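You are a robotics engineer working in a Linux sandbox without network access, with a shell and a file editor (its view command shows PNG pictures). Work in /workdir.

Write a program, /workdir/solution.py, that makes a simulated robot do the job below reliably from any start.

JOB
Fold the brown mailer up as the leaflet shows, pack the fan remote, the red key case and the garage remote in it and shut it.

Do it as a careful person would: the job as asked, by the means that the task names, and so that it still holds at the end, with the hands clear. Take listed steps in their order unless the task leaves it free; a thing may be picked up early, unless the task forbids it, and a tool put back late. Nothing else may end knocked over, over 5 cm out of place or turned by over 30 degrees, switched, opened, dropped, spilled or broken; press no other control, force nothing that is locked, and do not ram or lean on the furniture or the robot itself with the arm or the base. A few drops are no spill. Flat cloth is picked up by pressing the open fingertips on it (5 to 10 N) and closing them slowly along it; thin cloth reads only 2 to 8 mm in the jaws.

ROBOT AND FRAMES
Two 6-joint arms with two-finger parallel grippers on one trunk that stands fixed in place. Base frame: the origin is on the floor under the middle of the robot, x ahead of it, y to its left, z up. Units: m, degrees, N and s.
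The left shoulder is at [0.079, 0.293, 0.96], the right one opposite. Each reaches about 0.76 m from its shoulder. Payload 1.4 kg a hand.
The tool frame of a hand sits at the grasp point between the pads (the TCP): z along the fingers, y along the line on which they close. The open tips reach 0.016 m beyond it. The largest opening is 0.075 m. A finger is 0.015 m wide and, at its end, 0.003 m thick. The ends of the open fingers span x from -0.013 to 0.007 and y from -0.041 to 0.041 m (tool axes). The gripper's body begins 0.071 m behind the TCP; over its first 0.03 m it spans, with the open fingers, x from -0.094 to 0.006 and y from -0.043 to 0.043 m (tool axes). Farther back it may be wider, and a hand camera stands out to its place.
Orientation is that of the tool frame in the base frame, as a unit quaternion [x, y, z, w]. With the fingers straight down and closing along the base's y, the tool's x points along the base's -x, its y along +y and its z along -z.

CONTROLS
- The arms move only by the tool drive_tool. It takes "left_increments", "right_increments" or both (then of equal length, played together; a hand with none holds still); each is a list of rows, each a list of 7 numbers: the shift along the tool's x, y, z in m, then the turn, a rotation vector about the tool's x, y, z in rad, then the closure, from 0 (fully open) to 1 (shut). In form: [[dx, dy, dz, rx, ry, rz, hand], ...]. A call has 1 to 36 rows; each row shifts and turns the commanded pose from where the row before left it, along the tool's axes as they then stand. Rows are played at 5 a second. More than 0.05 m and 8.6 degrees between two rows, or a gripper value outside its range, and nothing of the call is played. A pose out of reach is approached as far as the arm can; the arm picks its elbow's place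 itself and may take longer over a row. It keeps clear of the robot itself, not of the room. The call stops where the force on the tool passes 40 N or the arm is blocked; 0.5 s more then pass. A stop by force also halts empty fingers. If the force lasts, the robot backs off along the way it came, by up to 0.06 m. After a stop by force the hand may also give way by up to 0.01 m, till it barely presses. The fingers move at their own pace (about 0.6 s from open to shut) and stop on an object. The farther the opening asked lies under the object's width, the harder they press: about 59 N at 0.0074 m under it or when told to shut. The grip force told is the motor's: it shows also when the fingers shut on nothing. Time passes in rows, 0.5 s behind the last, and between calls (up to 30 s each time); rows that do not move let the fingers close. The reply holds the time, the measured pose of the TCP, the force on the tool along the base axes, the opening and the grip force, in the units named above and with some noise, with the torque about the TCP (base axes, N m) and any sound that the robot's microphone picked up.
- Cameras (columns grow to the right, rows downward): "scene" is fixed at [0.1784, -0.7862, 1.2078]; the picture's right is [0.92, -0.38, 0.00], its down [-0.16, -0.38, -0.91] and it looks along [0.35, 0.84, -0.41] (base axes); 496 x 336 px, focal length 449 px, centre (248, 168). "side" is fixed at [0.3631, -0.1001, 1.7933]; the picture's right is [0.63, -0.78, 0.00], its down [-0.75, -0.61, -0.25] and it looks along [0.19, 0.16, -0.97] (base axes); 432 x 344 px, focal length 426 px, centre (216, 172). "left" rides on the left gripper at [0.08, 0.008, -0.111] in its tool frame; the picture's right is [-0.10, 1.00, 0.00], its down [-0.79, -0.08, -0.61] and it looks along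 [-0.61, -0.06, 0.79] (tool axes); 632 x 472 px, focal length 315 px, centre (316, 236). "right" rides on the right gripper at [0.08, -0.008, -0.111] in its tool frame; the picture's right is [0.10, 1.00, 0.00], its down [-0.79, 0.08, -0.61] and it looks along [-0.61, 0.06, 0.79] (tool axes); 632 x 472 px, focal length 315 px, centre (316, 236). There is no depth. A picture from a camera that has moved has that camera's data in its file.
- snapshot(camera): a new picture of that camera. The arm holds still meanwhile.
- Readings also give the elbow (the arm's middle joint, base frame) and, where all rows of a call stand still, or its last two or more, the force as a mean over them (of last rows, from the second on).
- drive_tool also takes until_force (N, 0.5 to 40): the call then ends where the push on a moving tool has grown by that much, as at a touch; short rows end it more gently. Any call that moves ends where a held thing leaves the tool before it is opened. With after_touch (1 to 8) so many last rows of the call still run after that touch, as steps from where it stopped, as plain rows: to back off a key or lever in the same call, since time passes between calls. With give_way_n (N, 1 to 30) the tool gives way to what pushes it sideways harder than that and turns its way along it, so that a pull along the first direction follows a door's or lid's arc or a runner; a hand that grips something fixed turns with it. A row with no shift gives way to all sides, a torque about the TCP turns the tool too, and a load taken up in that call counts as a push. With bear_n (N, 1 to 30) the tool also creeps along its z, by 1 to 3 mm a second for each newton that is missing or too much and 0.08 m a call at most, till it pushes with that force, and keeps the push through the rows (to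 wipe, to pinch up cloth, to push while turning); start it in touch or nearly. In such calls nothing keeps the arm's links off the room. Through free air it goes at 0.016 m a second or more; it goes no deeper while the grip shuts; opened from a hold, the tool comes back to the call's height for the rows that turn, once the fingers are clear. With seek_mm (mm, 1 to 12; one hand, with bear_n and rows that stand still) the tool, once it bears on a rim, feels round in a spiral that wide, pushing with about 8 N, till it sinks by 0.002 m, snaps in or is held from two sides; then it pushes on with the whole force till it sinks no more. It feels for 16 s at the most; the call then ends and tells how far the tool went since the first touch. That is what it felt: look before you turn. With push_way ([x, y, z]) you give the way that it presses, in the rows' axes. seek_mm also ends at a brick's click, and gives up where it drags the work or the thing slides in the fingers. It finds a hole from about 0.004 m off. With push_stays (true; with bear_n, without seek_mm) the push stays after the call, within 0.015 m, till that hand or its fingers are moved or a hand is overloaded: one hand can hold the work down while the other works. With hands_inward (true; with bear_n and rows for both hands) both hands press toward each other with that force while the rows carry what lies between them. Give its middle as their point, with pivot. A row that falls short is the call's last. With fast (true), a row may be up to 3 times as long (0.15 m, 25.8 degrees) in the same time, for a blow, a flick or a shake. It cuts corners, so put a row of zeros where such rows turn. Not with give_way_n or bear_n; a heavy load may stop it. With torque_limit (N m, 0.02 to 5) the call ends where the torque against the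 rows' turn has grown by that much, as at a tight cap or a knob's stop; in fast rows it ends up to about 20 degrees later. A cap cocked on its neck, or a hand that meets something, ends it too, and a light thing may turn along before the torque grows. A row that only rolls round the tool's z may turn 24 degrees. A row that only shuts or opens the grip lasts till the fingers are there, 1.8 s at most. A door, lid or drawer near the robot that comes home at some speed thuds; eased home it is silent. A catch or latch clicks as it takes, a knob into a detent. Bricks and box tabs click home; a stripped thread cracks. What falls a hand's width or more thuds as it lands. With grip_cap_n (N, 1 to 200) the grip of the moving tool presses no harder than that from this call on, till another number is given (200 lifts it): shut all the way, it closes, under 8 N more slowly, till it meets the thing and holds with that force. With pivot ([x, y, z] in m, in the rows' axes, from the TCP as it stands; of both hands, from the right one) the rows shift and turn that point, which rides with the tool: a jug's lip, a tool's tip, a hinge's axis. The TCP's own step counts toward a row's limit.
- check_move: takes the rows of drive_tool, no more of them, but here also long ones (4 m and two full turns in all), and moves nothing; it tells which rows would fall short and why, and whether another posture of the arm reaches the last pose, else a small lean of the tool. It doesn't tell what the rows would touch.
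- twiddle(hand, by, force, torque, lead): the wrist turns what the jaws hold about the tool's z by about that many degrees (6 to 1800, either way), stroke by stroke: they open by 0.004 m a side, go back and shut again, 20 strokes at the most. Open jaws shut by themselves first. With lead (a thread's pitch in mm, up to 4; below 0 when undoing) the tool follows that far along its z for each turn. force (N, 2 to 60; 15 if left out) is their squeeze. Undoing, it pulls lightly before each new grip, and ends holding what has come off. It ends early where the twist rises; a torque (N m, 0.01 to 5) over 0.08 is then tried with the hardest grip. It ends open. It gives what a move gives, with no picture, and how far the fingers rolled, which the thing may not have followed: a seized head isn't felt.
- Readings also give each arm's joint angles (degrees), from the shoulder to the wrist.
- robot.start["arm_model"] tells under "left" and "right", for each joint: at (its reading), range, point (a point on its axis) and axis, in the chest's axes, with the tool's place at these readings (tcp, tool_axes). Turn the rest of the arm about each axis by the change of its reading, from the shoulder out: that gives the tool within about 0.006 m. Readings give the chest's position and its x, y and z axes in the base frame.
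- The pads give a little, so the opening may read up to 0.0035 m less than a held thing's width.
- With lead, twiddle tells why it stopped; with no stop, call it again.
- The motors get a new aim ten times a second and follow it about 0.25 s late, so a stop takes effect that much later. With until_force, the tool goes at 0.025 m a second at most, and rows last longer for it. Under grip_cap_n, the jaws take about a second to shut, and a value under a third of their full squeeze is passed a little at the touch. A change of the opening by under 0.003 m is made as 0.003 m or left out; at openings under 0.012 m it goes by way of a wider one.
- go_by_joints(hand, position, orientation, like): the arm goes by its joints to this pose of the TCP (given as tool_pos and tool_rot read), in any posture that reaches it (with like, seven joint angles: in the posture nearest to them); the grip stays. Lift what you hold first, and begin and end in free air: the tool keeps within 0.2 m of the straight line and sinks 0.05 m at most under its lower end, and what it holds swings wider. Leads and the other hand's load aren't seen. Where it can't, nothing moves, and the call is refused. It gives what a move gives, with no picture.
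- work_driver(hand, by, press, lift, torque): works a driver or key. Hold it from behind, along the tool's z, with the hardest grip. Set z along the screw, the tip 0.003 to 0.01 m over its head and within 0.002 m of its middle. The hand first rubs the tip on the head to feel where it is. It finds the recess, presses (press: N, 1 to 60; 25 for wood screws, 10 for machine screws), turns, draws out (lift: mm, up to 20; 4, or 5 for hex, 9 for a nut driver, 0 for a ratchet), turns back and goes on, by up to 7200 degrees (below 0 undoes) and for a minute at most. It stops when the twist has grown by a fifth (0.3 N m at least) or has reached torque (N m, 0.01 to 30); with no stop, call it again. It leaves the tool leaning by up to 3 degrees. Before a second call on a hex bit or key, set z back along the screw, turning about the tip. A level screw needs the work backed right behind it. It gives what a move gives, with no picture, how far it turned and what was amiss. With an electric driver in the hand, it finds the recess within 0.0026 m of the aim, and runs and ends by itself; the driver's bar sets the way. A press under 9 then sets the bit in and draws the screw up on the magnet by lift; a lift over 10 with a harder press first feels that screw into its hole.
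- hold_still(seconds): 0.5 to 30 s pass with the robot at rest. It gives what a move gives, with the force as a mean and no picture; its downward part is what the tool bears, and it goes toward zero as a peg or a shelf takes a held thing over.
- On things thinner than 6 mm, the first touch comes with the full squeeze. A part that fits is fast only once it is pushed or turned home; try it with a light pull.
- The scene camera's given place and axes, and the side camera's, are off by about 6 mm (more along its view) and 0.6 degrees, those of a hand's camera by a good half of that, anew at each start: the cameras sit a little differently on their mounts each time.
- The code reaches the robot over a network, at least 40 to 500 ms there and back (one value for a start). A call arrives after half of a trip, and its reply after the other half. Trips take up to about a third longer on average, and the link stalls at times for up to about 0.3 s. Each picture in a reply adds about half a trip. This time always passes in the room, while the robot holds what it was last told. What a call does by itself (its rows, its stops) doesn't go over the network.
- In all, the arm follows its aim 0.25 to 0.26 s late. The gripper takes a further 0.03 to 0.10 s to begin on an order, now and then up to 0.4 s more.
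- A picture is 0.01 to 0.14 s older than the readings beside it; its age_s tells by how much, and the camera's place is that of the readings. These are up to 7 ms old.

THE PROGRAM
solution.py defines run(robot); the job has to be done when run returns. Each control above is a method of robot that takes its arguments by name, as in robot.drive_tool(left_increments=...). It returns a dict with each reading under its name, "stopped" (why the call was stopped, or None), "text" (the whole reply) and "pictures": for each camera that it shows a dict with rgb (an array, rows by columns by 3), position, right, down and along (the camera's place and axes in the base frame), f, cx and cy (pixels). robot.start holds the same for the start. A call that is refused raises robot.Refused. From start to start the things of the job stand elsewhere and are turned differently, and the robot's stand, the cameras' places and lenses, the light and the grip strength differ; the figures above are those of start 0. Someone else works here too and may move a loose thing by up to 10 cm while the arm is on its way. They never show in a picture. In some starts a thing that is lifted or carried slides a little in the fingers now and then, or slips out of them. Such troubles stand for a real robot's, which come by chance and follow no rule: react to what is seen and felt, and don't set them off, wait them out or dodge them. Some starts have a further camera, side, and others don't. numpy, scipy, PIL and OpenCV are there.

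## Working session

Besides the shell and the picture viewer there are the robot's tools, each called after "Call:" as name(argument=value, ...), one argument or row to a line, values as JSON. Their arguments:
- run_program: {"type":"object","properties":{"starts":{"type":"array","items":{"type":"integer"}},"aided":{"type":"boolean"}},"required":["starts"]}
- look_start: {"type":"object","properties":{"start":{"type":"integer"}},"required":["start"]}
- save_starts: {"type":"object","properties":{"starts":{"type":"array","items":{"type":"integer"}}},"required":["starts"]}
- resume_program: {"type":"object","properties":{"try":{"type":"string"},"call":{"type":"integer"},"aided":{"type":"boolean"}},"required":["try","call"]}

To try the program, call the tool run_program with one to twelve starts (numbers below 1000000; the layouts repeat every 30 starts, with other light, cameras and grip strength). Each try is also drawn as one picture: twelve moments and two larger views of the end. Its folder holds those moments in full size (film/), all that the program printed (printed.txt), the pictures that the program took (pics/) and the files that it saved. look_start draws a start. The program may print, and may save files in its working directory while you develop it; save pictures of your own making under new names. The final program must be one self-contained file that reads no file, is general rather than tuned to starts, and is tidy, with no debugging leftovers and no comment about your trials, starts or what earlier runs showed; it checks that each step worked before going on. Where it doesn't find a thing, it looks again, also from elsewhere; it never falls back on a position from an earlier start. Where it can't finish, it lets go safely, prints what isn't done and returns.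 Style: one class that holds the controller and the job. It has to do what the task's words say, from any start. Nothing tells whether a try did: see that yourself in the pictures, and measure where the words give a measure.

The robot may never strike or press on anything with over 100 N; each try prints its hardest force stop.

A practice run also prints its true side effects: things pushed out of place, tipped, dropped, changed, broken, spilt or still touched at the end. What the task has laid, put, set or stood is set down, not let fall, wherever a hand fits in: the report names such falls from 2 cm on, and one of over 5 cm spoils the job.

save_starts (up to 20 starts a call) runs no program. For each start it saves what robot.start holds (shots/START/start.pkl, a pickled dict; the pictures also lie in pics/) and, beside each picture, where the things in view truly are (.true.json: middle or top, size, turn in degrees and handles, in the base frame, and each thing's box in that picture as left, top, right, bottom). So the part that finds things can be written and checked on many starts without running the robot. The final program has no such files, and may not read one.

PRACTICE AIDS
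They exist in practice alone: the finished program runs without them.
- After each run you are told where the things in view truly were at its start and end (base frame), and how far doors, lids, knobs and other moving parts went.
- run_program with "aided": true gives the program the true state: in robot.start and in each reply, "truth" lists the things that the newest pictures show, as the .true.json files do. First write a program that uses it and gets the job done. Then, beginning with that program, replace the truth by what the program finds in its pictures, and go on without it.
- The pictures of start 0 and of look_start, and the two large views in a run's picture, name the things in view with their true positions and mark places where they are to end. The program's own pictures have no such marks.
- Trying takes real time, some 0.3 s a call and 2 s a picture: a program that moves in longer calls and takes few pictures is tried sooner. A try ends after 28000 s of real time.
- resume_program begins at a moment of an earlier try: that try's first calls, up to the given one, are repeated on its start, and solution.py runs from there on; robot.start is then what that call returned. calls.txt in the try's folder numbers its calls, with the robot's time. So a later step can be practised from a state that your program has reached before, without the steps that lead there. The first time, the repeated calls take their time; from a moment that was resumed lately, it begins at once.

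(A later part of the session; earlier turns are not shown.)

Call:
run_program(
  starts=[8,14,16,19,21,23,24,25,26,27,28,29],
  aided=true,
)

```text
start 8: the program ran to its end; ended at 1193 s after 730 calls; force stops 0; side effects: none; picture: runs/101_start8/film.png
truly, at the start (base frame, m): brown mailer middle [0.424, -0.051, 0.741], turned -84.0 degrees; fan remote middle [0.539, 0.213, 0.748], turned 71.0 degrees; brown mailer inside top [0.428, -0.05, 0.743], turned -84.0 degrees; red key case middle [0.473, -0.345, 0.748], turned -57.0 degrees; garage remote middle [0.429, 0.298, 0.748], turned -168.0 degrees; brown mailer right front ear middle [0.347, -0.176, 0.741], turned to -0.0 degrees (shut 90.0, open 0.0); brown mailer front wall middle [0.335, -0.06, 0.741], turned to 0.0 degrees (shut 90.0, open 0.0); brown mailer right outer wall middle [0.437, -0.175, 0.741], turned to -0.0 degrees (shut 90.0, open 0.0); brown mailer right wall top middle [0.441, -0.21, 0.741], turned to 0.0 degrees (shut 90.0, open 0.0); brown mailer right inner wall middle [0.444, -0.244, 0.741], turned to 0.0 degrees (shut 90.0, open 0.0); brown mailer left front ear middle [0.324, 0.056, 0.741], turned to -0.0 degrees (shut 90.0, open 0.0); brown mailer right back ear middle [0.525, -0.157, 0.741], turned to 0.0 degrees (shut 90.0, open 0.0); brown mailer back wall middle [0.514, -0.041, 0.741], turned to -0.0 degrees (shut 90.0, open 0.0); brown mailer left outer wall middle [0.411, 0.074, 0.741], turned to -0.0 degrees (shut 90.0, open 0.0); brown mailer left wall top middle [0.408, 0.108, 0.741], turned to 0.0 degrees (shut 90.0, open 0.0); brown mailer left back ear middle [0.501, 0.074, 0.741], turned to 0.0 degrees (shut 90.0, open 0.0)
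truly, at the end (base frame, m): brown mailer middle [0.411, -0.023, 0.741], turned -89.0 degrees; brown mailer right wall top middle [0.412, -0.113, 0.804], turned to 90.5 degrees (shut 90.0, open 0.0); brown mailer right outer wall middle [0.412, -0.117, 0.773], turned to 89.6 degrees (shut 90.0, open 0.0); brown mailer left wall top middle [0.41, 0.067, 0.805], turned to 89.8 degrees (shut 90.0, open 0.0); brown mailer right lid wing middle [0.413, -0.105, 0.779], turned to 89.8 degrees (shut 90.0, open 0.0); brown mailer right inner wall middle [0.412, -0.11, 0.773], turned to 88.9 degrees (shut 90.0, open 0.0); brown mailer left front ear middle [0.377, 0.066, 0.772], turned to 89.5 degrees (shut 90.0, open 0.0); brown mailer left outer wall middle [0.41, 0.07, 0.773], turned to 89.6 degrees (shut 90.0, open 0.0); brown mailer left lid wing middle [0.411, 0.059, 0.779], turned to 89.8 degrees (shut 90.0, open 0.0); brown mailer left inner wall middle [0.41, 0.063, 0.774], turned to 89.6 degrees (shut 90.0, open 0.0); brown mailer lid middle [0.411, -0.023, 0.802], turned to 91.1 degrees (shut 90.0, open 0.0); brown mailer front wall middle [0.352, -0.024, 0.773], turned to 89.2 degrees (shut 90.0, open 0.0); brown mailer tuck flap middle [0.355, -0.024, 0.772], turned to 88.5 degrees (shut 90.0, open 0.0); brown mailer back wall middle [0.469, -0.023, 0.773], turned to 91.2 degrees (shut 90.0, open 0.0); pod dome middle [0.46, -0.53, 0.756], turned -90.0 degrees; pod dome middle [0.532, -0.53, 0.756], turned -90.0 degrees
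truly, parts that move: brown mailer right front ear turns from 90 (shut) to 0 (open) degrees: -0 at the start, -0 to 158.3 on the way, 89.5 at the end; brown mailer front wall turns from 90 (shut) to 0 (open) degrees: 0 at the start, 0 to 106.1 on the way, 89.2 at the end; brown mailer right outer wall turns from 90 (shut) to 0 (open) degrees: -0 at the start, -0.1 to 95.3 on the way, 89.6 at the end; brown mailer right wall top turns from 90 (shut) to 0 (open) degrees: 0 at the start, -1.2 to 94.4 on the way, 90.5 at the end; brown mailer right inner wall turns from 90 (shut) to 0 (open) degrees: 0 at the start, 0 to 135.5 on the way, 88.9 at the end; brown mailer left front ear turns from 90 (shut) to 0 (open) degrees: -0 at the start, -0 to 172 on the way, 89.5 at the end; brown mailer right back ear turns from 90 (shut) to 0 (open) degrees: 0 at the start, 0 to 153.7 on the way, 89.5 at the end; brown mailer back wall turns from 90 (shut) to 0 (open) degrees: -0 at the start, -0 to 111.1 on the way, 91.2 at the end
ok lift_back:2 lift_front:2 | last [('shut_lid',)]

start 14: the program ran to its end; ended at 622 s after 402 calls; force stops 1, the hardest at 40 N; side effects: none; picture: runs/101_start14/film.png
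truly, at the start (base frame, m): brown mailer middle [0.38, -0.143, 0.741], turned -89.0 degrees; fan remote middle [0.62, 0.139, 0.748], turned 170.0 degrees; brown mailer inside top [0.384, -0.143, 0.743], turned -89.0 degrees; red key case middle [0.61, -0.476, 0.748], turned 44.0 degrees; garage remote middle [0.467, 0.147, 0.748], turned 128.0 degrees; brown mailer right front ear middle [0.293, -0.261, 0.741], turned to -0.0 degrees (shut 90.0, open 0.0); brown mailer front wall middle [0.29, -0.145, 0.741], turned to -0.0 degrees (shut 90.0, open 0.0); brown mailer right outer wall middle [0.382, -0.268, 0.741], turned to -0.0 degrees (shut 90.0, open 0.0); brown mailer right wall top middle [0.383, -0.303, 0.741], turned to 0.0 degrees (shut 90.0, open 0.0); brown mailer right inner wall middle [0.383, -0.337, 0.741], turned to 0.0 degrees (shut 90.0, open 0.0); brown mailer right back ear middle [0.471, -0.258, 0.741], turned to 0.0 degrees (shut 90.0, open 0.0); brown mailer back wall middle [0.471, -0.142, 0.741], turned to -0.0 degrees (shut 90.0, open 0.0); brown mailer left front ear middle [0.289, -0.029, 0.741], turned to -0.0 degrees (shut 90.0, open 0.0); brown mailer left outer wall middle [0.378, -0.018, 0.741], turned to -0.0 degrees (shut 90.0, open 0.0); brown mailer left back ear middle [0.467, -0.026, 0.741], turned to 0.0 degrees (shut 90.0, open 0.0); brown mailer left wall top middle [0.378, 0.017, 0.741], turned to 0.0 degrees (shut 90.0, open 0.0)
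truly, at the end (base frame, m): brown mailer middle [0.401, -0.018, 0.741], turned -88.0 degrees; fan remote middle [0.509, 0.24, 0.748], turned -98.0 degrees; brown mailer inside top [0.405, -0.018, 0.743], turned -88.0 degrees; red key case middle [0.61, -0.476, 0.748], turned 44.0 degrees; garage remote middle [0.558, 0.162, 0.748], turned 105.0 degrees; brown mailer right front ear middle [0.331, -0.137, 0.768], turned to 1.2 degrees (shut 90.0, open 0.0); brown mailer left inner wall middle [0.393, 0.176, 0.742], turned to -0.0 degrees (shut 90.0, open 0.0); brown mailer right inner wall middle [0.408, -0.212, 0.742], turned to -0.0 degrees (shut 90.0, open 0.0); brown mailer left front ear middle [0.322, 0.095, 0.767], turned to 0.4 degrees (shut 90.0, open 0.0); brown mailer right wall top middle [0.407, -0.178, 0.742], turned to 0.3 degrees (shut 90.0, open 0.0); brown mailer left wall top middle [0.394, 0.142, 0.742], turned to 0.1 degrees (shut 90.0, open 0.0); brown mailer right outer wall middle [0.406, -0.143, 0.742], turned to 0.0 degrees (shut 90.0, open 0.0); brown mailer left outer wall middle [0.396, 0.107, 0.742], turned to 0.2 degrees (shut 90.0, open 0.0); brown mailer right back ear middle [0.479, -0.131, 0.768], turned to 2.1 degrees (shut 90.0, open 0.0); brown mailer left lid wing middle [0.519, 0.092, 0.845], turned to 0.0 degrees (shut 90.0, open 0.0); brown mailer right lid wing middle [0.527, -0.118, 0.845], turned to 1.4 degrees (shut 90.0, open 0.0)
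truly, parts that move: brown mailer right front ear turns from 90 (shut) to 0 (open) degrees: -0 at the start, -0 to 1.4 on the way, 1.2 at the end; brown mailer front wall turns from 90 (shut) to 0 (open) degrees: -0 at the start, -0 to 101.3 on the way, 58.4 at the end; brown mailer right outer wall turns from 90 (shut) to 0 (open) degrees: -0 at the start, -0 to 0.9 on the way, 0 at the end; brown mailer right wall top turns from 90 (shut) to 0 (open) degrees: 0 at the start, 0 to 0.5 on the way, 0.3 at the end; brown mailer right inner wall turns from 90 (shut) to 0 (open) degrees: 0 at the start, 0 to 0 on the way, -0 at the end; brown mailer right back ear turns from 90 (shut) to 0 (open) degrees: 0 at the start, 0 to 14 on the way, 2.1 at the end; brown mailer back wall turns from 90 (shut) to 0 (open) degrees: -0 at the start, -0 to 113.1 on the way, 58.6 at the end; brown mailer left front ear turns from 90 (shut) to 0 (open) degrees: -0 at the start, -0 to 0.4 on the way, 0.4 at the end
until put_asidefan:6 drag:2 lift_back:3 lift_front:2 | last [('raise_front',)]

start 16: the program ran to its end; ended at 1435 s after 800 calls; force stops 0; side effects: none; picture: runs/101_start16/film.png
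truly, at the start (base frame, m): brown mailer middle [0.365, 0.105, 0.741], turned -96.0 degrees; fan remote middle [0.448, 0.4, 0.748], turned -49.0 degrees; brown mailer inside top [0.369, 0.105, 0.743], turned -96.0 degrees; red key case middle [0.464, -0.276, 0.748], turned -63.0 degrees; garage remote middle [0.554, 0.337, 0.748], turned -160.0 degrees; brown mailer right front ear middle [0.264, -0.002, 0.741], turned to -0.0 degrees (shut 90.0, open 0.0); brown mailer left front ear middle [0.288, 0.229, 0.741], turned to -0.0 degrees (shut 90.0, open 0.0); brown mailer right wall top middle [0.349, -0.054, 0.741], turned to 0.0 degrees (shut 90.0, open 0.0); brown mailer right inner wall middle [0.345, -0.088, 0.741], turned to 0.0 degrees (shut 90.0, open 0.0); brown mailer right outer wall middle [0.352, -0.019, 0.741], turned to -0.0 degrees (shut 90.0, open 0.0); brown mailer left wall top middle [0.381, 0.264, 0.741], turned to 0.0 degrees (shut 90.0, open 0.0); brown mailer left outer wall middle [0.377, 0.229, 0.741], turned to -0.0 degrees (shut 90.0, open 0.0); brown mailer left inner wall middle [0.384, 0.298, 0.741], turned to 0.0 degrees (shut 90.0, open 0.0); brown mailer front wall middle [0.275, 0.114, 0.741], turned to 0.0 degrees (shut 90.0, open 0.0); brown mailer right back ear middle [0.442, -0.02, 0.741], turned to 0.0 degrees (shut 90.0, open 0.0); brown mailer left back ear middle [0.465, 0.212, 0.741], turned to 0.0 degrees (shut 90.0, open 0.0)
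truly, at the end (base frame, m): brown mailer middle [0.416, 0.01, 0.741], turned -92.0 degrees; brown mailer left wall top middle [0.419, 0.1, 0.805], turned to 87.8 degrees (shut 90.0, open 0.0); brown mailer right wall top middle [0.414, -0.08, 0.805], turned to 90.4 degrees (shut 90.0, open 0.0); brown mailer left front ear middle [0.386, 0.101, 0.772], turned to 89.5 degrees (shut 90.0, open 0.0); brown mailer left outer wall middle [0.419, 0.103, 0.773], turned to 89.6 degrees (shut 90.0, open 0.0); brown mailer left lid wing middle [0.419, 0.092, 0.779], turned to 89.0 degrees (shut 90.0, open 0.0); brown mailer right outer wall middle [0.414, -0.084, 0.773], turned to 89.6 degrees (shut 90.0, open 0.0); brown mailer left inner wall middle [0.419, 0.096, 0.774], turned to 91.5 degrees (shut 90.0, open 0.0); brown mailer right lid wing middle [0.414, -0.072, 0.779], turned to 90.4 degrees (shut 90.0, open 0.0); brown mailer right inner wall middle [0.414, -0.076, 0.773], turned to 89.0 degrees (shut 90.0, open 0.0); brown mailer lid middle [0.417, 0.01, 0.802], turned to 90.8 degrees (shut 90.0, open 0.0); brown mailer front wall middle [0.357, 0.012, 0.773], turned to 89.2 degrees (shut 90.0, open 0.0); brown mailer tuck flap middle [0.36, 0.012, 0.772], turned to 89.9 degrees (shut 90.0, open 0.0); pod dome middle [0.46, -0.43, 0.756], turned -90.0 degrees; brown mailer back wall middle [0.475, 0.008, 0.773], turned to 91.2 degrees (shut 90.0, open 0.0); pod dome middle [0.532, -0.43, 0.756], turned -90.0 degrees
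truly, parts that move: brown mailer right front ear turns from 90 (shut) to 0 (open) degrees: -0 at the start, -0 to 165.8 on the way, 89.6 at the end; brown mailer left front ear turns from 90 (shut) to 0 (open) degrees: -0 at the start, -0 to 168.3 on the way, 89.5 at the end; brown mailer right wall top turns from 90 (shut) to 0 (open) degrees: 0 at the start, -1.1 to 94.1 on the way, 90.4 at the end; brown mailer right inner wall turns from 90 (shut) to 0 (open) degrees: 0 at the start, 0 to 136.3 on the way, 89 at the end; brown mailer right outer wall turns from 90 (shut) to 0 (open) degrees: -0 at the start, -0.4 to 101.6 on the way, 89.6 at the end; brown mailer left wall top turns from 90 (shut) to 0 (open) degrees: 0 at the start, -2.4 to 94.2 on the way, 87.8 at the end; brown mailer left outer wall turns from 90 (shut) to 0 (open) degrees: -0 at the start, -0.1 to 94.6 on the way, 89.6 at the end; brown mailer left inner wall turns from 90 (shut) to 0 (open) degrees: 0 at the start, 0 to 134.2 on the way, 91.5 at the end
ok drag:2 lift_back:2 lift_front:2 crease_wing-1:2 | last [('shut_lid',)]

start 19: the program ran to its end; ended at 1407 s after 867 calls; force stops 0; side effects: none; picture: runs/101_start19/film.png
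truly, at the start (base frame, m): brown mailer middle [0.393, -0.092, 0.741], turned -120.0 degrees; fan remote middle [0.515, 0.257, 0.748], turned 120.0 degrees; brown mailer inside top [0.397, -0.094, 0.743], turned -120.0 degrees; red key case middle [0.357, -0.439, 0.748], turned 18.0 degrees; garage remote middle [0.365, 0.184, 0.748], turned 1.0 degrees; brown mailer right outer wall middle [0.331, -0.2, 0.741], turned to -0.0 degrees (shut 90.0, open 0.0); brown mailer right wall top middle [0.314, -0.231, 0.741], turned to 0.0 degrees (shut 90.0, open 0.0); brown mailer right back ear middle [0.413, -0.237, 0.741], turned to 0.0 degrees (shut 90.0, open 0.0); brown mailer right inner wall middle [0.297, -0.26, 0.741], turned to 0.0 degrees (shut 90.0, open 0.0); brown mailer left front ear middle [0.374, 0.053, 0.741], turned to -0.0 degrees (shut 90.0, open 0.0); brown mailer right front ear middle [0.258, -0.149, 0.741], turned to -0.0 degrees (shut 90.0, open 0.0); brown mailer back wall middle [0.472, -0.137, 0.741], turned to -0.0 degrees (shut 90.0, open 0.0); brown mailer front wall middle [0.315, -0.047, 0.741], turned to 0.0 degrees (shut 90.0, open 0.0); brown mailer right lid wing middle [0.498, -0.273, 0.741], turned to 0.0 degrees (shut 90.0, open 0.0); brown mailer left wall top middle [0.473, 0.047, 0.741], turned to 0.0 degrees (shut 90.0, open 0.0); brown mailer left outer wall middle [0.455, 0.017, 0.741], turned to -0.0 degrees (shut 90.0, open 0.0)
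truly, at the end (base frame, m): brown mailer middle [0.402, -0.005, 0.741], turned -92.0 degrees; brown mailer right wall top middle [0.399, -0.095, 0.805], turned to 89.8 degrees (shut 90.0, open 0.0); brown mailer left wall top middle [0.405, 0.086, 0.805], turned to 90.1 degrees (shut 90.0, open 0.0); brown mailer right outer wall middle [0.399, -0.098, 0.773], turned to 89.6 degrees (shut 90.0, open 0.0); brown mailer right lid wing middle [0.4, -0.087, 0.779], turned to 89.2 degrees (shut 90.0, open 0.0); brown mailer right inner wall middle [0.399, -0.091, 0.774], turned to 89.5 degrees (shut 90.0, open 0.0); brown mailer left front ear middle [0.372, 0.087, 0.772], turned to 89.6 degrees (shut 90.0, open 0.0); brown mailer left outer wall middle [0.406, 0.089, 0.773], turned to 89.6 degrees (shut 90.0, open 0.0); brown mailer left inner wall middle [0.405, 0.082, 0.774], turned to 89.3 degrees (shut 90.0, open 0.0); brown mailer left lid wing middle [0.406, 0.076, 0.779], turned to 92.1 degrees (shut 90.0, open 0.0); brown mailer lid middle [0.402, -0.005, 0.802], turned to 91.1 degrees (shut 90.0, open 0.0); brown mailer front wall middle [0.343, -0.002, 0.773], turned to 89.2 degrees (shut 90.0, open 0.0); brown mailer tuck flap middle [0.346, -0.003, 0.772], turned to 88.5 degrees (shut 90.0, open 0.0); brown mailer back wall middle [0.46, -0.007, 0.773], turned to 91.2 degrees (shut 90.0, open 0.0); pod dome middle [0.46, -0.58, 0.756], turned -90.0 degrees; pod dome middle [0.532, -0.58, 0.756], turned -90.0 degrees
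truly, parts that move: brown mailer right outer wall turns from 90 (shut) to 0 (open) degrees: -0 at the start, -0.4 to 96.7 on the way, 89.6 at the end; brown mailer right wall top turns from 90 (shut) to 0 (open) degrees: 0 at the start, -3.2 to 94.1 on the way, 89.8 at the end; brown mailer right back ear turns from 90 (shut) to 0 (open) degrees: 0 at the start, 0 to 158.3 on the way, 90 at the end; brown mailer right inner wall turns from 90 (shut) to 0 (open) degrees: 0 at the start, 0 to 137.1 on the way, 89.5 at the end; brown mailer left front ear turns from 90 (shut) to 0 (open) degrees: -0 at the start, -0 to 171.9 on the way, 89.6 at the end; brown mailer right front ear turns from 90 (shut) to 0 (open) degrees: -0 at the start, -0 to 159.6 on the way, 89.5 at the end; brown mailer back wall turns from 90 (shut) to 0 (open) degrees: -0 at the start, -0 to 111.4 on the way, 91.2 at the end; brown mailer front wall turns from 90 (shut) to 0 (open) degrees: 0 at the start, 0 to 106.4 on the way, 89.2 at the end
ok drag:4 lift_back:4 lift_front:2 packred:2 | last [('shut_lid',)]

start 21: the program ran to its end; ended at 1395 s after 829 calls; force stops 0; side effects: none; picture: runs/101_start21/film.png
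truly, at the start (base frame, m): brown mailer middle [0.451, 0.114, 0.741], turned -163.0 degrees; fan remote middle [0.439, 0.337, 0.748], turned -47.0 degrees; brown mailer inside top [0.452, 0.11, 0.743], turned -163.0 degrees; red key case middle [0.33, -0.227, 0.748], turned 147.0 degrees; garage remote middle [0.306, 0.405, 0.748], turned 35.0 degrees; brown mailer right inner wall middle [0.265, 0.059, 0.741], turned to 0.0 degrees (shut 90.0, open 0.0); brown mailer right wall top middle [0.297, 0.069, 0.741], turned to 0.0 degrees (shut 90.0, open 0.0); brown mailer right back ear middle [0.365, -0.004, 0.741], turned to 0.0 degrees (shut 90.0, open 0.0); brown mailer front wall middle [0.425, 0.201, 0.741], turned to 0.0 degrees (shut 90.0, open 0.0); brown mailer right outer wall middle [0.331, 0.078, 0.741], turned to -0.0 degrees (shut 90.0, open 0.0); brown mailer right front ear middle [0.314, 0.166, 0.741], turned to -0.0 degrees (shut 90.0, open 0.0); brown mailer right lid wing middle [0.401, -0.089, 0.741], turned to 0.0 degrees (shut 90.0, open 0.0); brown mailer left front ear middle [0.536, 0.233, 0.741], turned to -0.0 degrees (shut 90.0, open 0.0); brown mailer back wall middle [0.477, 0.027, 0.741], turned to -0.0 degrees (shut 90.0, open 0.0); brown mailer lid middle [0.502, -0.058, 0.741], turned to -0.0 degrees (shut 90.0, open 0.0); brown mailer left outer wall middle [0.57, 0.15, 0.741], turned to -0.0 degrees (shut 90.0, open 0.0)
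truly, at the end (base frame, m): brown mailer middle [0.411, -0.002, 0.741], turned -89.0 degrees; brown mailer right wall top middle [0.413, -0.092, 0.805], turned to 90.3 degrees (shut 90.0, open 0.0); brown mailer left wall top middle [0.409, 0.088, 0.805], turned to 90.0 degrees (shut 90.0, open 0.0); brown mailer right outer wall middle [0.413, -0.095, 0.773], turned to 89.6 degrees (shut 90.0, open 0.0); brown mailer left front ear middle [0.376, 0.087, 0.772], turned to 89.5 degrees (shut 90.0, open 0.0); brown mailer right lid wing middle [0.413, -0.083, 0.779], turned to 92.0 degrees (shut 90.0, open 0.0); brown mailer right inner wall middle [0.413, -0.088, 0.773], turned to 89.1 degrees (shut 90.0, open 0.0); brown mailer left outer wall middle [0.409, 0.092, 0.773], turned to 89.6 degrees (shut 90.0, open 0.0); brown mailer left lid wing middle [0.41, 0.08, 0.779], turned to 90.0 degrees (shut 90.0, open 0.0); brown mailer left inner wall middle [0.409, 0.084, 0.774], turned to 89.4 degrees (shut 90.0, open 0.0); brown mailer lid middle [0.411, -0.002, 0.802], turned to 91.1 degrees (shut 90.0, open 0.0); brown mailer front wall middle [0.351, -0.003, 0.773], turned to 89.2 degrees (shut 90.0, open 0.0); brown mailer tuck flap middle [0.354, -0.003, 0.772], turned to 88.5 degrees (shut 90.0, open 0.0); pod dome middle [0.41, -0.43, 0.756], turned -90.0 degrees; brown mailer back wall middle [0.469, -0.001, 0.773], turned to 91.2 degrees (shut 90.0, open 0.0); pod dome middle [0.482, -0.43, 0.756], turned -90.0 degrees
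truly, parts that move: brown mailer right inner wall turns from 90 (shut) to 0 (open) degrees: 0 at the start, 0 to 137.6 on the way, 89.1 at the end; brown mailer right wall top turns from 90 (shut) to 0 (open) degrees: 0 at the start, -0.8 to 94.3 on the way, 90.3 at the end; brown mailer right back ear turns from 90 (shut) to 0 (open) degrees: 0 at the start, 0 to 156.3 on the way, 89.5 at the end; brown mailer front wall turns from 90 (shut) to 0 (open) degrees: 0 at the start, 0 to 105.1 on the way, 89.2 at the end; brown mailer right outer wall turns from 90 (shut) to 0 (open) degrees: -0 at the start, -0.1 to 98.3 on the way, 89.6 at the end; brown mailer right front ear turns from 90 (shut) to 0 (open) degrees: -0 at the start, -0 to 159.2 on the way, 89.5 at the end; brown mailer right lid wing turns from 90 (shut) to 0 (open) degrees: 0 at the start, -1.8 to 156.3 on the way, 92 at the end; brown mailer left front ear turns from 90 (shut) to 0 (open) degrees: -0 at the start, -0 to 171.9 on the way, 89.5 at the end
ok put_asidered:2 drag:4 lift_back:2 lift_front:3 | last [('shut_lid',)]

start 23: the program ran to its end; ended at 1305 s after 830 calls; force stops 0; side effects: none; picture: runs/101_start23/film.png
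truly, at the start (base frame, m): brown mailer middle [0.328, -0.022, 0.741], turned -85.0 degrees; fan remote middle [0.474, 0.376, 0.748], turned -97.0 degrees; brown mailer inside top [0.332, -0.021, 0.743], turned -85.0 degrees; red key case middle [0.285, -0.339, 0.748], turned -145.0 degrees; garage remote middle [0.281, 0.281, 0.748], turned 52.0 degrees; brown mailer front wall middle [0.238, -0.03, 0.741], turned to 0.0 degrees (shut 90.0, open 0.0); brown mailer left inner wall middle [0.311, 0.172, 0.741], turned to 0.0 degrees (shut 90.0, open 0.0); brown mailer right front ear middle [0.249, -0.145, 0.741], turned to -0.0 degrees (shut 90.0, open 0.0); brown mailer left wall top middle [0.314, 0.138, 0.741], turned to 0.0 degrees (shut 90.0, open 0.0); brown mailer right outer wall middle [0.339, -0.146, 0.741], turned to -0.0 degrees (shut 90.0, open 0.0); brown mailer left outer wall middle [0.317, 0.103, 0.741], turned to -0.0 degrees (shut 90.0, open 0.0); brown mailer right wall top middle [0.342, -0.181, 0.741], turned to 0.0 degrees (shut 90.0, open 0.0); brown mailer left back ear middle [0.406, 0.102, 0.741], turned to 0.0 degrees (shut 90.0, open 0.0); brown mailer left front ear middle [0.229, 0.086, 0.741], turned to -0.0 degrees (shut 90.0, open 0.0); brown mailer right inner wall middle [0.345, -0.215, 0.741], turned to 0.0 degrees (shut 90.0, open 0.0); brown mailer back wall middle [0.418, -0.014, 0.741], turned to -0.0 degrees (shut 90.0, open 0.0)
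truly, at the end (base frame, m): brown mailer middle [0.417, -0.007, 0.741], turned -88.0 degrees; brown mailer right wall top middle [0.42, -0.097, 0.805], turned to 90.1 degrees (shut 90.0, open 0.0); brown mailer left wall top middle [0.415, 0.083, 0.805], turned to 90.0 degrees (shut 90.0, open 0.0); brown mailer left front ear middle [0.382, 0.082, 0.772], turned to 89.6 degrees (shut 90.0, open 0.0); brown mailer right outer wall middle [0.42, -0.1, 0.773], turned to 89.6 degrees (shut 90.0, open 0.0); brown mailer left outer wall middle [0.415, 0.087, 0.773], turned to 89.6 degrees (shut 90.0, open 0.0); brown mailer right lid wing middle [0.42, -0.089, 0.779], turned to 89.1 degrees (shut 90.0, open 0.0); brown mailer right inner wall middle [0.42, -0.093, 0.774], turned to 89.3 degrees (shut 90.0, open 0.0); brown mailer left inner wall middle [0.415, 0.08, 0.774], turned to 89.3 degrees (shut 90.0, open 0.0); brown mailer left lid wing middle [0.416, 0.075, 0.779], turned to 91.2 degrees (shut 90.0, open 0.0); brown mailer lid middle [0.418, -0.007, 0.802], turned to 91.1 degrees (shut 90.0, open 0.0); brown mailer front wall middle [0.358, -0.009, 0.773], turned to 89.2 degrees (shut 90.0, open 0.0); brown mailer tuck flap middle [0.361, -0.008, 0.772], turned to 88.5 degrees (shut 90.0, open 0.0); pod dome middle [0.41, -0.48, 0.756], turned -90.0 degrees; brown mailer back wall middle [0.476, -0.005, 0.773], turned to 91.2 degrees (shut 90.0, open 0.0); pod dome middle [0.482, -0.48, 0.756], turned -90.0 degrees
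truly, parts that move: brown mailer front wall turns from 90 (shut) to 0 (open) degrees: 0 at the start, 0 to 104.8 on the way, 89.2 at the end; brown mailer left inner wall turns from 90 (shut) to 0 (open) degrees: 0 at the start, 0 to 135.6 on the way, 89.3 at the end; brown mailer right front ear turns from 90 (shut) to 0 (open) degrees: -0 at the start, -0 to 163.8 on the way, 89.5 at the end; brown mailer left wall top turns from 90 (shut) to 0 (open) degrees: 0 at the start, -1.4 to 94.1 on the way, 90 at the end; brown mailer right outer wall turns from 90 (shut) to 0 (open) degrees: -0 at the start, -1.8 to 95.5 on the way, 89.6 at the end; brown mailer left outer wall turns from 90 (shut) to 0 (open) degrees: -0 at the start, -0.1 to 95.1 on the way, 89.6 at the end; brown mailer right wall top turns from 90 (shut) to 0 (open) degrees: 0 at the start, -1.3 to 94.1 on the way, 90.1 at the end; brown mailer left back ear turns from 90 (shut) to 0 (open) degrees: 0 at the start, 0 to 153.6 on the way, 89.5 at the end
ok drag:2 lift_back:3 roll_side-1:2 packgar:2 | last [('shut_lid',)]

start 24: the program ran to its end; ended at 1429 s after 845 calls; force stops 1, the hardest at 40 N; side effects: none; picture: runs/101_start24/film.png
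truly, at the start (base frame, m): brown mailer middle [0.47, 0.014, 0.741], turned -96.0 degrees; fan remote middle [0.613, 0.219, 0.748], turned 117.0 degrees; brown mailer inside top [0.474, 0.014, 0.743], turned -96.0 degrees; red key case middle [0.372, -0.477, 0.748], turned -64.0 degrees; garage remote middle [0.474, 0.296, 0.748], turned -74.0 degrees; brown mailer right front ear middle [0.37, -0.093, 0.741], turned to -0.0 degrees (shut 90.0, open 0.0); brown mailer front wall middle [0.38, 0.023, 0.741], turned to 0.0 degrees (shut 90.0, open 0.0); brown mailer right outer wall middle [0.458, -0.11, 0.741], turned to -0.0 degrees (shut 90.0, open 0.0); brown mailer right wall top middle [0.455, -0.145, 0.741], turned to 0.0 degrees (shut 90.0, open 0.0); brown mailer right inner wall middle [0.451, -0.179, 0.741], turned to 0.0 degrees (shut 90.0, open 0.0); brown mailer right back ear middle [0.548, -0.11, 0.741], turned to 0.0 degrees (shut 90.0, open 0.0); brown mailer left front ear middle [0.392, 0.139, 0.741], turned to -0.0 degrees (shut 90.0, open 0.0); brown mailer back wall middle [0.56, 0.006, 0.741], turned to -0.0 degrees (shut 90.0, open 0.0); brown mailer left outer wall middle [0.482, 0.139, 0.741], turned to -0.0 degrees (shut 90.0, open 0.0); brown mailer left wall top middle [0.485, 0.174, 0.741], turned to 0.0 degrees (shut 90.0, open 0.0); brown mailer right lid wing middle [0.639, -0.108, 0.741], turned to 0.0 degrees (shut 90.0, open 0.0)
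truly, at the end (base frame, m): brown mailer middle [0.424, -0.024, 0.741], turned -89.0 degrees; brown mailer right wall top middle [0.425, -0.114, 0.805], turned to 90.4 degrees (shut 90.0, open 0.0); brown mailer right outer wall middle [0.425, -0.118, 0.773], turned to 89.6 degrees (shut 90.0, open 0.0); brown mailer right lid wing middle [0.425, -0.106, 0.779], turned to 89.6 degrees (shut 90.0, open 0.0); brown mailer right inner wall middle [0.425, -0.111, 0.773], turned to 88.9 degrees (shut 90.0, open 0.0); brown mailer left wall top middle [0.423, 0.066, 0.805], turned to 90.3 degrees (shut 90.0, open 0.0); brown mailer left front ear middle [0.39, 0.066, 0.772], turned to 89.5 degrees (shut 90.0, open 0.0); brown mailer left outer wall middle [0.423, 0.069, 0.773], turned to 89.6 degrees (shut 90.0, open 0.0); brown mailer left lid wing middle [0.423, 0.058, 0.779], turned to 89.1 degrees (shut 90.0, open 0.0); brown mailer lid middle [0.424, -0.024, 0.802], turned to 91.1 degrees (shut 90.0, open 0.0); brown mailer front wall middle [0.364, -0.025, 0.773], turned to 89.2 degrees (shut 90.0, open 0.0); brown mailer tuck flap middle [0.367, -0.025, 0.772], turned to 88.5 degrees (shut 90.0, open 0.0); brown mailer back wall middle [0.482, -0.024, 0.773], turned to 91.2 degrees (shut 90.0, open 0.0); pod dome middle [0.51, -0.58, 0.756], turned -90.0 degrees
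truly, parts that move: brown mailer right front ear turns from 90 (shut) to 0 (open) degrees: -0 at the start, -0 to 156.3 on the way, 89.5 at the end; brown mailer front wall turns from 90 (shut) to 0 (open) degrees: 0 at the start, 0 to 103 on the way, 89.2 at the end; brown mailer right outer wall turns from 90 (shut) to 0 (open) degrees: -0 at the start, -0.3 to 93.6 on the way, 89.6 at the end; brown mailer right wall top turns from 90 (shut) to 0 (open) degrees: 0 at the start, -3.1 to 94.4 on the way, 90.4 at the end; brown mailer right inner wall turns from 90 (shut) to 0 (open) degrees: 0 at the start, 0 to 136.6 on the way, 88.9 at the end; brown mailer right back ear turns from 90 (shut) to 0 (open) degrees: 0 at the start, 0 to 154.5 on the way, 89.5 at the end; brown mailer left front ear turns from 90 (shut) to 0 (open) degrees: -0 at the start, -0 to 169.2 on the way, 89.5 at the end; brown mailer back wall turns from 90 (shut) to 0 (open) degrees: -0 at the start, -0 to 111.9 on the way, 91.2 at the end
ok drag:2 lift_back:3 lift_front:2 put_asidegar:2 roll_side-1:2 | last [('shut_lid',)]

start 25: the program ran to its end; ended at 1384 s after 795 calls; force stops 0; side effects: none; picture: runs/101_start25/film.png
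truly, at the start (base frame, m): brown mailer middle [0.446, -0.046, 0.741], turned -104.0 degrees; fan remote middle [0.596, 0.232, 0.748], turned -14.0 degrees; brown mailer inside top [0.45, -0.047, 0.743], turned -104.0 degrees; red key case middle [0.601, -0.35, 0.748], turned 57.0 degrees; garage remote middle [0.491, 0.277, 0.748], turned -178.0 degrees; brown mailer right front ear middle [0.332, -0.137, 0.741], turned to -0.0 degrees (shut 90.0, open 0.0); brown mailer right outer wall middle [0.416, -0.167, 0.741], turned to -0.0 degrees (shut 90.0, open 0.0); brown mailer right wall top middle [0.408, -0.201, 0.741], turned to 0.0 degrees (shut 90.0, open 0.0); brown mailer right inner wall middle [0.4, -0.235, 0.741], turned to 0.0 degrees (shut 90.0, open 0.0); brown mailer front wall middle [0.359, -0.024, 0.741], turned to 0.0 degrees (shut 90.0, open 0.0); brown mailer right back ear middle [0.505, -0.18, 0.741], turned to 0.0 degrees (shut 90.0, open 0.0); brown mailer back wall middle [0.534, -0.068, 0.741], turned to -0.0 degrees (shut 90.0, open 0.0); brown mailer right lid wing middle [0.596, -0.192, 0.741], turned to 0.0 degrees (shut 90.0, open 0.0); brown mailer left front ear middle [0.388, 0.088, 0.741], turned to -0.0 degrees (shut 90.0, open 0.0); brown mailer left outer wall middle [0.477, 0.075, 0.741], turned to -0.0 degrees (shut 90.0, open 0.0); brown mailer lid middle [0.621, -0.089, 0.741], turned to -0.0 degrees (shut 90.0, open 0.0)
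truly, at the end (base frame, m): brown mailer middle [0.407, -0.016, 0.741], turned -91.0 degrees; brown mailer right wall top middle [0.406, -0.106, 0.804], turned to 91.2 degrees (shut 90.0, open 0.0); brown mailer right outer wall middle [0.406, -0.11, 0.773], turned to 89.6 degrees (shut 90.0, open 0.0); brown mailer right lid wing middle [0.407, -0.098, 0.779], turned to 89.9 degrees (shut 90.0, open 0.0); brown mailer right inner wall middle [0.406, -0.103, 0.773], turned to 88.1 degrees (shut 90.0, open 0.0); brown mailer left wall top middle [0.409, 0.074, 0.805], turned to 90.3 degrees (shut 90.0, open 0.0); brown mailer left front ear middle [0.375, 0.074, 0.772], turned to 89.6 degrees (shut 90.0, open 0.0); brown mailer left outer wall middle [0.409, 0.077, 0.773], turned to 89.6 degrees (shut 90.0, open 0.0); brown mailer left lid wing middle [0.409, 0.066, 0.779], turned to 90.0 degrees (shut 90.0, open 0.0); brown mailer left inner wall middle [0.409, 0.07, 0.773], turned to 89.1 degrees (shut 90.0, open 0.0); brown mailer lid middle [0.408, -0.016, 0.802], turned to 91.1 degrees (shut 90.0, open 0.0); brown mailer front wall middle [0.348, -0.015, 0.773], turned to 89.2 degrees (shut 90.0, open 0.0); brown mailer tuck flap middle [0.351, -0.015, 0.772], turned to 88.5 degrees (shut 90.0, open 0.0); brown mailer back wall middle [0.466, -0.017, 0.773], turned to 91.2 degrees (shut 90.0, open 0.0); pod dome middle [0.51, -0.58, 0.756], turned -90.0 degrees
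truly, parts that move: brown mailer right front ear turns from 90 (shut) to 0 (open) degrees: -0 at the start, -0 to 153.7 on the way, 89.5 at the end; brown mailer right outer wall turns from 90 (shut) to 0 (open) degrees: -0 at the start, -0.6 to 93.2 on the way, 89.6 at the end; brown mailer right wall top turns from 90 (shut) to 0 (open) degrees: 0 at the start, -2.1 to 94.9 on the way, 91.2 at the end; brown mailer right inner wall turns from 90 (shut) to 0 (open) degrees: 0 at the start, 0 to 138.4 on the way, 88.1 at the end; brown mailer front wall turns from 90 (shut) to 0 (open) degrees: 0 at the start, 0 to 107.6 on the way, 89.2 at the end; brown mailer right back ear turns from 90 (shut) to 0 (open) degrees: 0 at the start, 0 to 156.7 on the way, 90 at the end; brown mailer back wall turns from 90 (shut) to 0 (open) degrees: -0 at the start, -0 to 112.3 on the way, 91.2 at the end; brown mailer right lid wing turns from 90 (shut) to 0 (open) degrees: 0 at the start, -0.4 to 157.2 on the way, 89.9 at the end
ok lift_back:3 lift_side-1:3 packfan:2 | last [('shut_lid',)]

start 26: the program ran to its end; ended at 1405 s after 801 calls; force stops 0; side effects: none; picture: runs/101_start26/film.png
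truly, at the start (base frame, m): brown mailer middle [0.459, 0.017, 0.741], turned -96.0 degrees; fan remote middle [0.595, 0.283, 0.748], turned 73.0 degrees; brown mailer inside top [0.463, 0.017, 0.743], turned -96.0 degrees; red key case middle [0.685, -0.278, 0.748], turned -153.0 degrees; garage remote middle [0.657, 0.203, 0.748], turned 99.0 degrees; brown mailer right front ear middle [0.359, -0.09, 0.741], turned to -0.0 degrees (shut 90.0, open 0.0); brown mailer right outer wall middle [0.447, -0.107, 0.741], turned to -0.0 degrees (shut 90.0, open 0.0); brown mailer right wall top middle [0.444, -0.142, 0.741], turned to 0.0 degrees (shut 90.0, open 0.0); brown mailer front wall middle [0.37, 0.026, 0.741], turned to 0.0 degrees (shut 90.0, open 0.0); brown mailer right inner wall middle [0.44, -0.176, 0.741], turned to 0.0 degrees (shut 90.0, open 0.0); brown mailer right back ear middle [0.537, -0.107, 0.741], turned to 0.0 degrees (shut 90.0, open 0.0); brown mailer left front ear middle [0.382, 0.142, 0.741], turned to -0.0 degrees (shut 90.0, open 0.0); brown mailer back wall middle [0.55, 0.009, 0.741], turned to -0.0 degrees (shut 90.0, open 0.0); brown mailer left outer wall middle [0.472, 0.142, 0.741], turned to -0.0 degrees (shut 90.0, open 0.0); brown mailer right lid wing middle [0.628, -0.105, 0.741], turned to 0.0 degrees (shut 90.0, open 0.0); brown mailer left wall top middle [0.475, 0.176, 0.741], turned to 0.0 degrees (shut 90.0, open 0.0)
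truly, at the end (base frame, m): brown mailer middle [0.422, -0.017, 0.741], turned -90.0 degrees; brown mailer right wall top middle [0.422, -0.108, 0.805], turned to 90.2 degrees (shut 90.0, open 0.0); brown mailer right outer wall middle [0.422, -0.111, 0.773], turned to 89.6 degrees (shut 90.0, open 0.0); brown mailer right lid wing middle [0.423, -0.099, 0.779], turned to 90.2 degrees (shut 90.0, open 0.0); brown mailer left wall top middle [0.421, 0.073, 0.804], turned to 90.6 degrees (shut 90.0, open 0.0); brown mailer right inner wall middle [0.422, -0.104, 0.773], turned to 89.1 degrees (shut 90.0, open 0.0); brown mailer left front ear middle [0.388, 0.073, 0.772], turned to 89.5 degrees (shut 90.0, open 0.0); brown mailer left outer wall middle [0.421, 0.076, 0.773], turned to 89.6 degrees (shut 90.0, open 0.0); brown mailer left lid wing middle [0.422, 0.065, 0.779], turned to 89.0 degrees (shut 90.0, open 0.0); brown mailer front wall middle [0.362, -0.018, 0.773], turned to 89.2 degrees (shut 90.0, open 0.0); brown mailer tuck flap middle [0.366, -0.018, 0.772], turned to 89.1 degrees (shut 90.0, open 0.0); brown mailer lid middle [0.422, -0.017, 0.802], turned to 90.8 degrees (shut 90.0, open 0.0); brown mailer back wall middle [0.48, -0.017, 0.773], turned to 91.2 degrees (shut 90.0, open 0.0); pod dome middle [0.56, -0.53, 0.756], turned -90.0 degrees
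truly, parts that move: brown mailer right front ear turns from 90 (shut) to 0 (open) degrees: -0 at the start, -0 to 167.5 on the way, 89.5 at the end; brown mailer right outer wall turns from 90 (shut) to 0 (open) degrees: -0 at the start, -0.2 to 98 on the way, 89.6 at the end; brown mailer right wall top turns from 90 (shut) to 0 (open) degrees: 0 at the start, -1.5 to 94.1 on the way, 90.2 at the end; brown mailer front wall turns from 90 (shut) to 0 (open) degrees: 0 at the start, 0 to 102.6 on the way, 89.2 at the end; brown mailer right inner wall turns from 90 (shut) to 0 (open) degrees: 0 at the start, 0 to 135.2 on the way, 89.1 at the end; brown mailer right back ear turns from 90 (shut) to 0 (open) degrees: 0 at the start, 0 to 162.5 on the way, 89.9 at the end; brown mailer left front ear turns from 90 (shut) to 0 (open) degrees: -0 at the start, -0 to 171.2 on the way, 89.5 at the end; brown mailer back wall turns from 90 (shut) to 0 (open) degrees: -0 at the start, -0 to 113.1 on the way, 91.2 at the end
ok drag:2 lift_back:2 lift_front:2 packred:3 | last [('shut_lid',)]

start 27: the program ran to its end; ended at 1221 s after 721 calls; force stops 0; side effects: none; picture: runs/101_start27/film.png
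truly, at the start (base frame, m): brown mailer middle [0.402, 0.173, 0.741], turned -119.0 degrees; fan remote middle [0.585, 0.322, 0.748], turned 4.0 degrees; brown mailer inside top [0.406, 0.171, 0.743], turned -119.0 degrees; red key case middle [0.379, -0.214, 0.748], turned 9.0 degrees; garage remote middle [0.311, 0.407, 0.748], turned 123.0 degrees; brown mailer right inner wall middle [0.308, 0.003, 0.741], turned to 0.0 degrees (shut 90.0, open 0.0); brown mailer right wall top middle [0.325, 0.033, 0.741], turned to 0.0 degrees (shut 90.0, open 0.0); brown mailer right outer wall middle [0.342, 0.063, 0.741], turned to -0.0 degrees (shut 90.0, open 0.0); brown mailer right front ear middle [0.268, 0.114, 0.741], turned to -0.0 degrees (shut 90.0, open 0.0); brown mailer right back ear middle [0.424, 0.028, 0.741], turned to 0.0 degrees (shut 90.0, open 0.0); brown mailer front wall middle [0.323, 0.216, 0.741], turned to 0.0 degrees (shut 90.0, open 0.0); brown mailer left front ear middle [0.38, 0.318, 0.741], turned to -0.0 degrees (shut 90.0, open 0.0); brown mailer right lid wing middle [0.509, -0.006, 0.741], turned to 0.0 degrees (shut 90.0, open 0.0); brown mailer left outer wall middle [0.462, 0.282, 0.741], turned to -0.0 degrees (shut 90.0, open 0.0); brown mailer back wall middle [0.481, 0.129, 0.741], turned to -0.0 degrees (shut 90.0, open 0.0); brown mailer left wall top middle [0.479, 0.313, 0.741], turned to 0.0 degrees (shut 90.0, open 0.0)
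truly, at the end (base frame, m): brown mailer middle [0.401, -0.023, 0.741], turned -88.0 degrees; fan remote middle [0.41, 0.027, 0.751], turned 92.0 degrees; brown mailer inside top [0.405, -0.023, 0.743], turned -88.0 degrees; red key case middle [0.407, -0.073, 0.751], turned -89.0 degrees; garage remote middle [0.448, 0.446, 0.748], turned 112.0 degrees; pod dome middle [0.46, -0.43, 0.756], turned -90.0 degrees; pod dome middle [0.46, -0.502, 0.756], turned -90.0 degrees; herb garden deck middle [0.35, -0.545, 0.755], turned -90.0 degrees; pod dome middle [0.532, -0.43, 0.756], turned -90.0 degrees; pod dome middle [0.532, -0.502, 0.756], turned -90.0 degrees; pod dome middle [0.46, -0.574, 0.756], turned -90.0 degrees; brown mailer right lid wing middle [0.464, -0.127, 0.863], turned to 1.2 degrees (shut 90.0, open 0.0); brown mailer right wall top middle [0.404, -0.113, 0.804], turned to 92.0 degrees (shut 90.0, open 0.0); brown mailer right outer wall middle [0.404, -0.117, 0.773], turned to 89.6 degrees (shut 90.0, open 0.0); brown mailer left lid wing middle [0.459, 0.084, 0.863], turned to 0.1 degrees (shut 90.0, open 0.0); brown mailer right inner wall middle [0.404, -0.109, 0.773], turned to 87.4 degrees (shut 90.0, open 0.0)
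truly, parts that move: brown mailer right inner wall turns from 90 (shut) to 0 (open) degrees: 0 at the start, 0 to 136.7 on the way, 87.4 at the end; brown mailer right wall top turns from 90 (shut) to 0 (open) degrees: 0 at the start, -0.8 to 94.3 on the way, 92 at the end; brown mailer right outer wall turns from 90 (shut) to 0 (open) degrees: -0 at the start, -0.1 to 96.1 on the way, 89.6 at the end; brown mailer right front ear turns from 90 (shut) to 0 (open) degrees: -0 at the start, -0 to 160.7 on the way, 89.6 at the end; brown mailer right back ear turns from 90 (shut) to 0 (open) degrees: 0 at the start, 0 to 155.2 on the way, 89.5 at the end; brown mailer front wall turns from 90 (shut) to 0 (open) degrees: 0 at the start, 0 to 105.4 on the way, 89.5 at the end; brown mailer left front ear turns from 90 (shut) to 0 (open) degrees: -0 at the start, -0 to 172 on the way, 89.5 at the end; brown mailer right lid wing turns from 90 (shut) to 0 (open) degrees: 0 at the start, 0 to 8.2 on the way, 1.2 at the end
RuntimeError('the garage remote was not found') drag:2 lift_back:2 lift_front:2 roll_side-1:3 | last [('pack', 'garage remote')]

start 28: the program ran to its end; ended at 1439 s after 857 calls; force stops 0; side effects: none; picture: runs/101_start28/film.png
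truly, at the start (base frame, m): brown mailer middle [0.35, 0.031, 0.741], turned -62.0 degrees; fan remote middle [0.505, 0.317, 0.748], turned 8.0 degrees; brown mailer inside top [0.353, 0.033, 0.743], turned -62.0 degrees; red key case middle [0.316, -0.241, 0.748], turned 162.0 degrees; garage remote middle [0.369, 0.29, 0.748], turned -138.0 degrees; brown mailer front wall middle [0.27, -0.011, 0.741], turned to 0.0 degrees (shut 90.0, open 0.0); brown mailer left back ear middle [0.373, 0.176, 0.741], turned to 0.0 degrees (shut 90.0, open 0.0); brown mailer left wall top middle [0.274, 0.172, 0.741], turned to 0.0 degrees (shut 90.0, open 0.0); brown mailer left outer wall middle [0.291, 0.141, 0.741], turned to -0.0 degrees (shut 90.0, open 0.0); brown mailer left inner wall middle [0.258, 0.202, 0.741], turned to 0.0 degrees (shut 90.0, open 0.0); brown mailer right front ear middle [0.326, -0.113, 0.741], turned to -0.0 degrees (shut 90.0, open 0.0); brown mailer left lid wing middle [0.459, 0.209, 0.741], turned to 0.0 degrees (shut 90.0, open 0.0); brown mailer left front ear middle [0.216, 0.092, 0.741], turned to -0.0 degrees (shut 90.0, open 0.0); brown mailer right outer wall middle [0.409, -0.079, 0.741], turned to -0.0 degrees (shut 90.0, open 0.0); brown mailer back wall middle [0.43, 0.074, 0.741], turned to -0.0 degrees (shut 90.0, open 0.0); brown mailer right wall top middle [0.425, -0.11, 0.741], turned to 0.0 degrees (shut 90.0, open 0.0)
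truly, at the end (base frame, m): brown mailer middle [0.418, -0.017, 0.741], turned -88.0 degrees; brown mailer right wall top middle [0.421, -0.107, 0.805], turned to 89.6 degrees (shut 90.0, open 0.0); brown mailer right outer wall middle [0.421, -0.11, 0.773], turned to 89.6 degrees (shut 90.0, open 0.0); brown mailer right lid wing middle [0.421, -0.099, 0.779], turned to 89.6 degrees (shut 90.0, open 0.0); brown mailer left wall top middle [0.416, 0.074, 0.805], turned to 89.5 degrees (shut 90.0, open 0.0); brown mailer right inner wall middle [0.42, -0.103, 0.774], turned to 89.7 degrees (shut 90.0, open 0.0); brown mailer left outer wall middle [0.416, 0.077, 0.773], turned to 89.6 degrees (shut 90.0, open 0.0); brown mailer left lid wing middle [0.416, 0.066, 0.779], turned to 89.1 degrees (shut 90.0, open 0.0); brown mailer left inner wall middle [0.416, 0.07, 0.774], turned to 89.8 degrees (shut 90.0, open 0.0); brown mailer lid middle [0.418, -0.017, 0.802], turned to 91.1 degrees (shut 90.0, open 0.0); brown mailer front wall middle [0.359, -0.018, 0.773], turned to 89.2 degrees (shut 90.0, open 0.0); brown mailer tuck flap middle [0.362, -0.018, 0.772], turned to 88.5 degrees (shut 90.0, open 0.0); brown mailer back wall middle [0.476, -0.015, 0.773], turned to 91.2 degrees (shut 90.0, open 0.0); pod dome middle [0.41, -0.48, 0.756], turned -90.0 degrees; pod dome middle [0.482, -0.48, 0.756], turned -90.0 degrees; pod dome middle [0.41, -0.552, 0.756], turned -90.0 degrees
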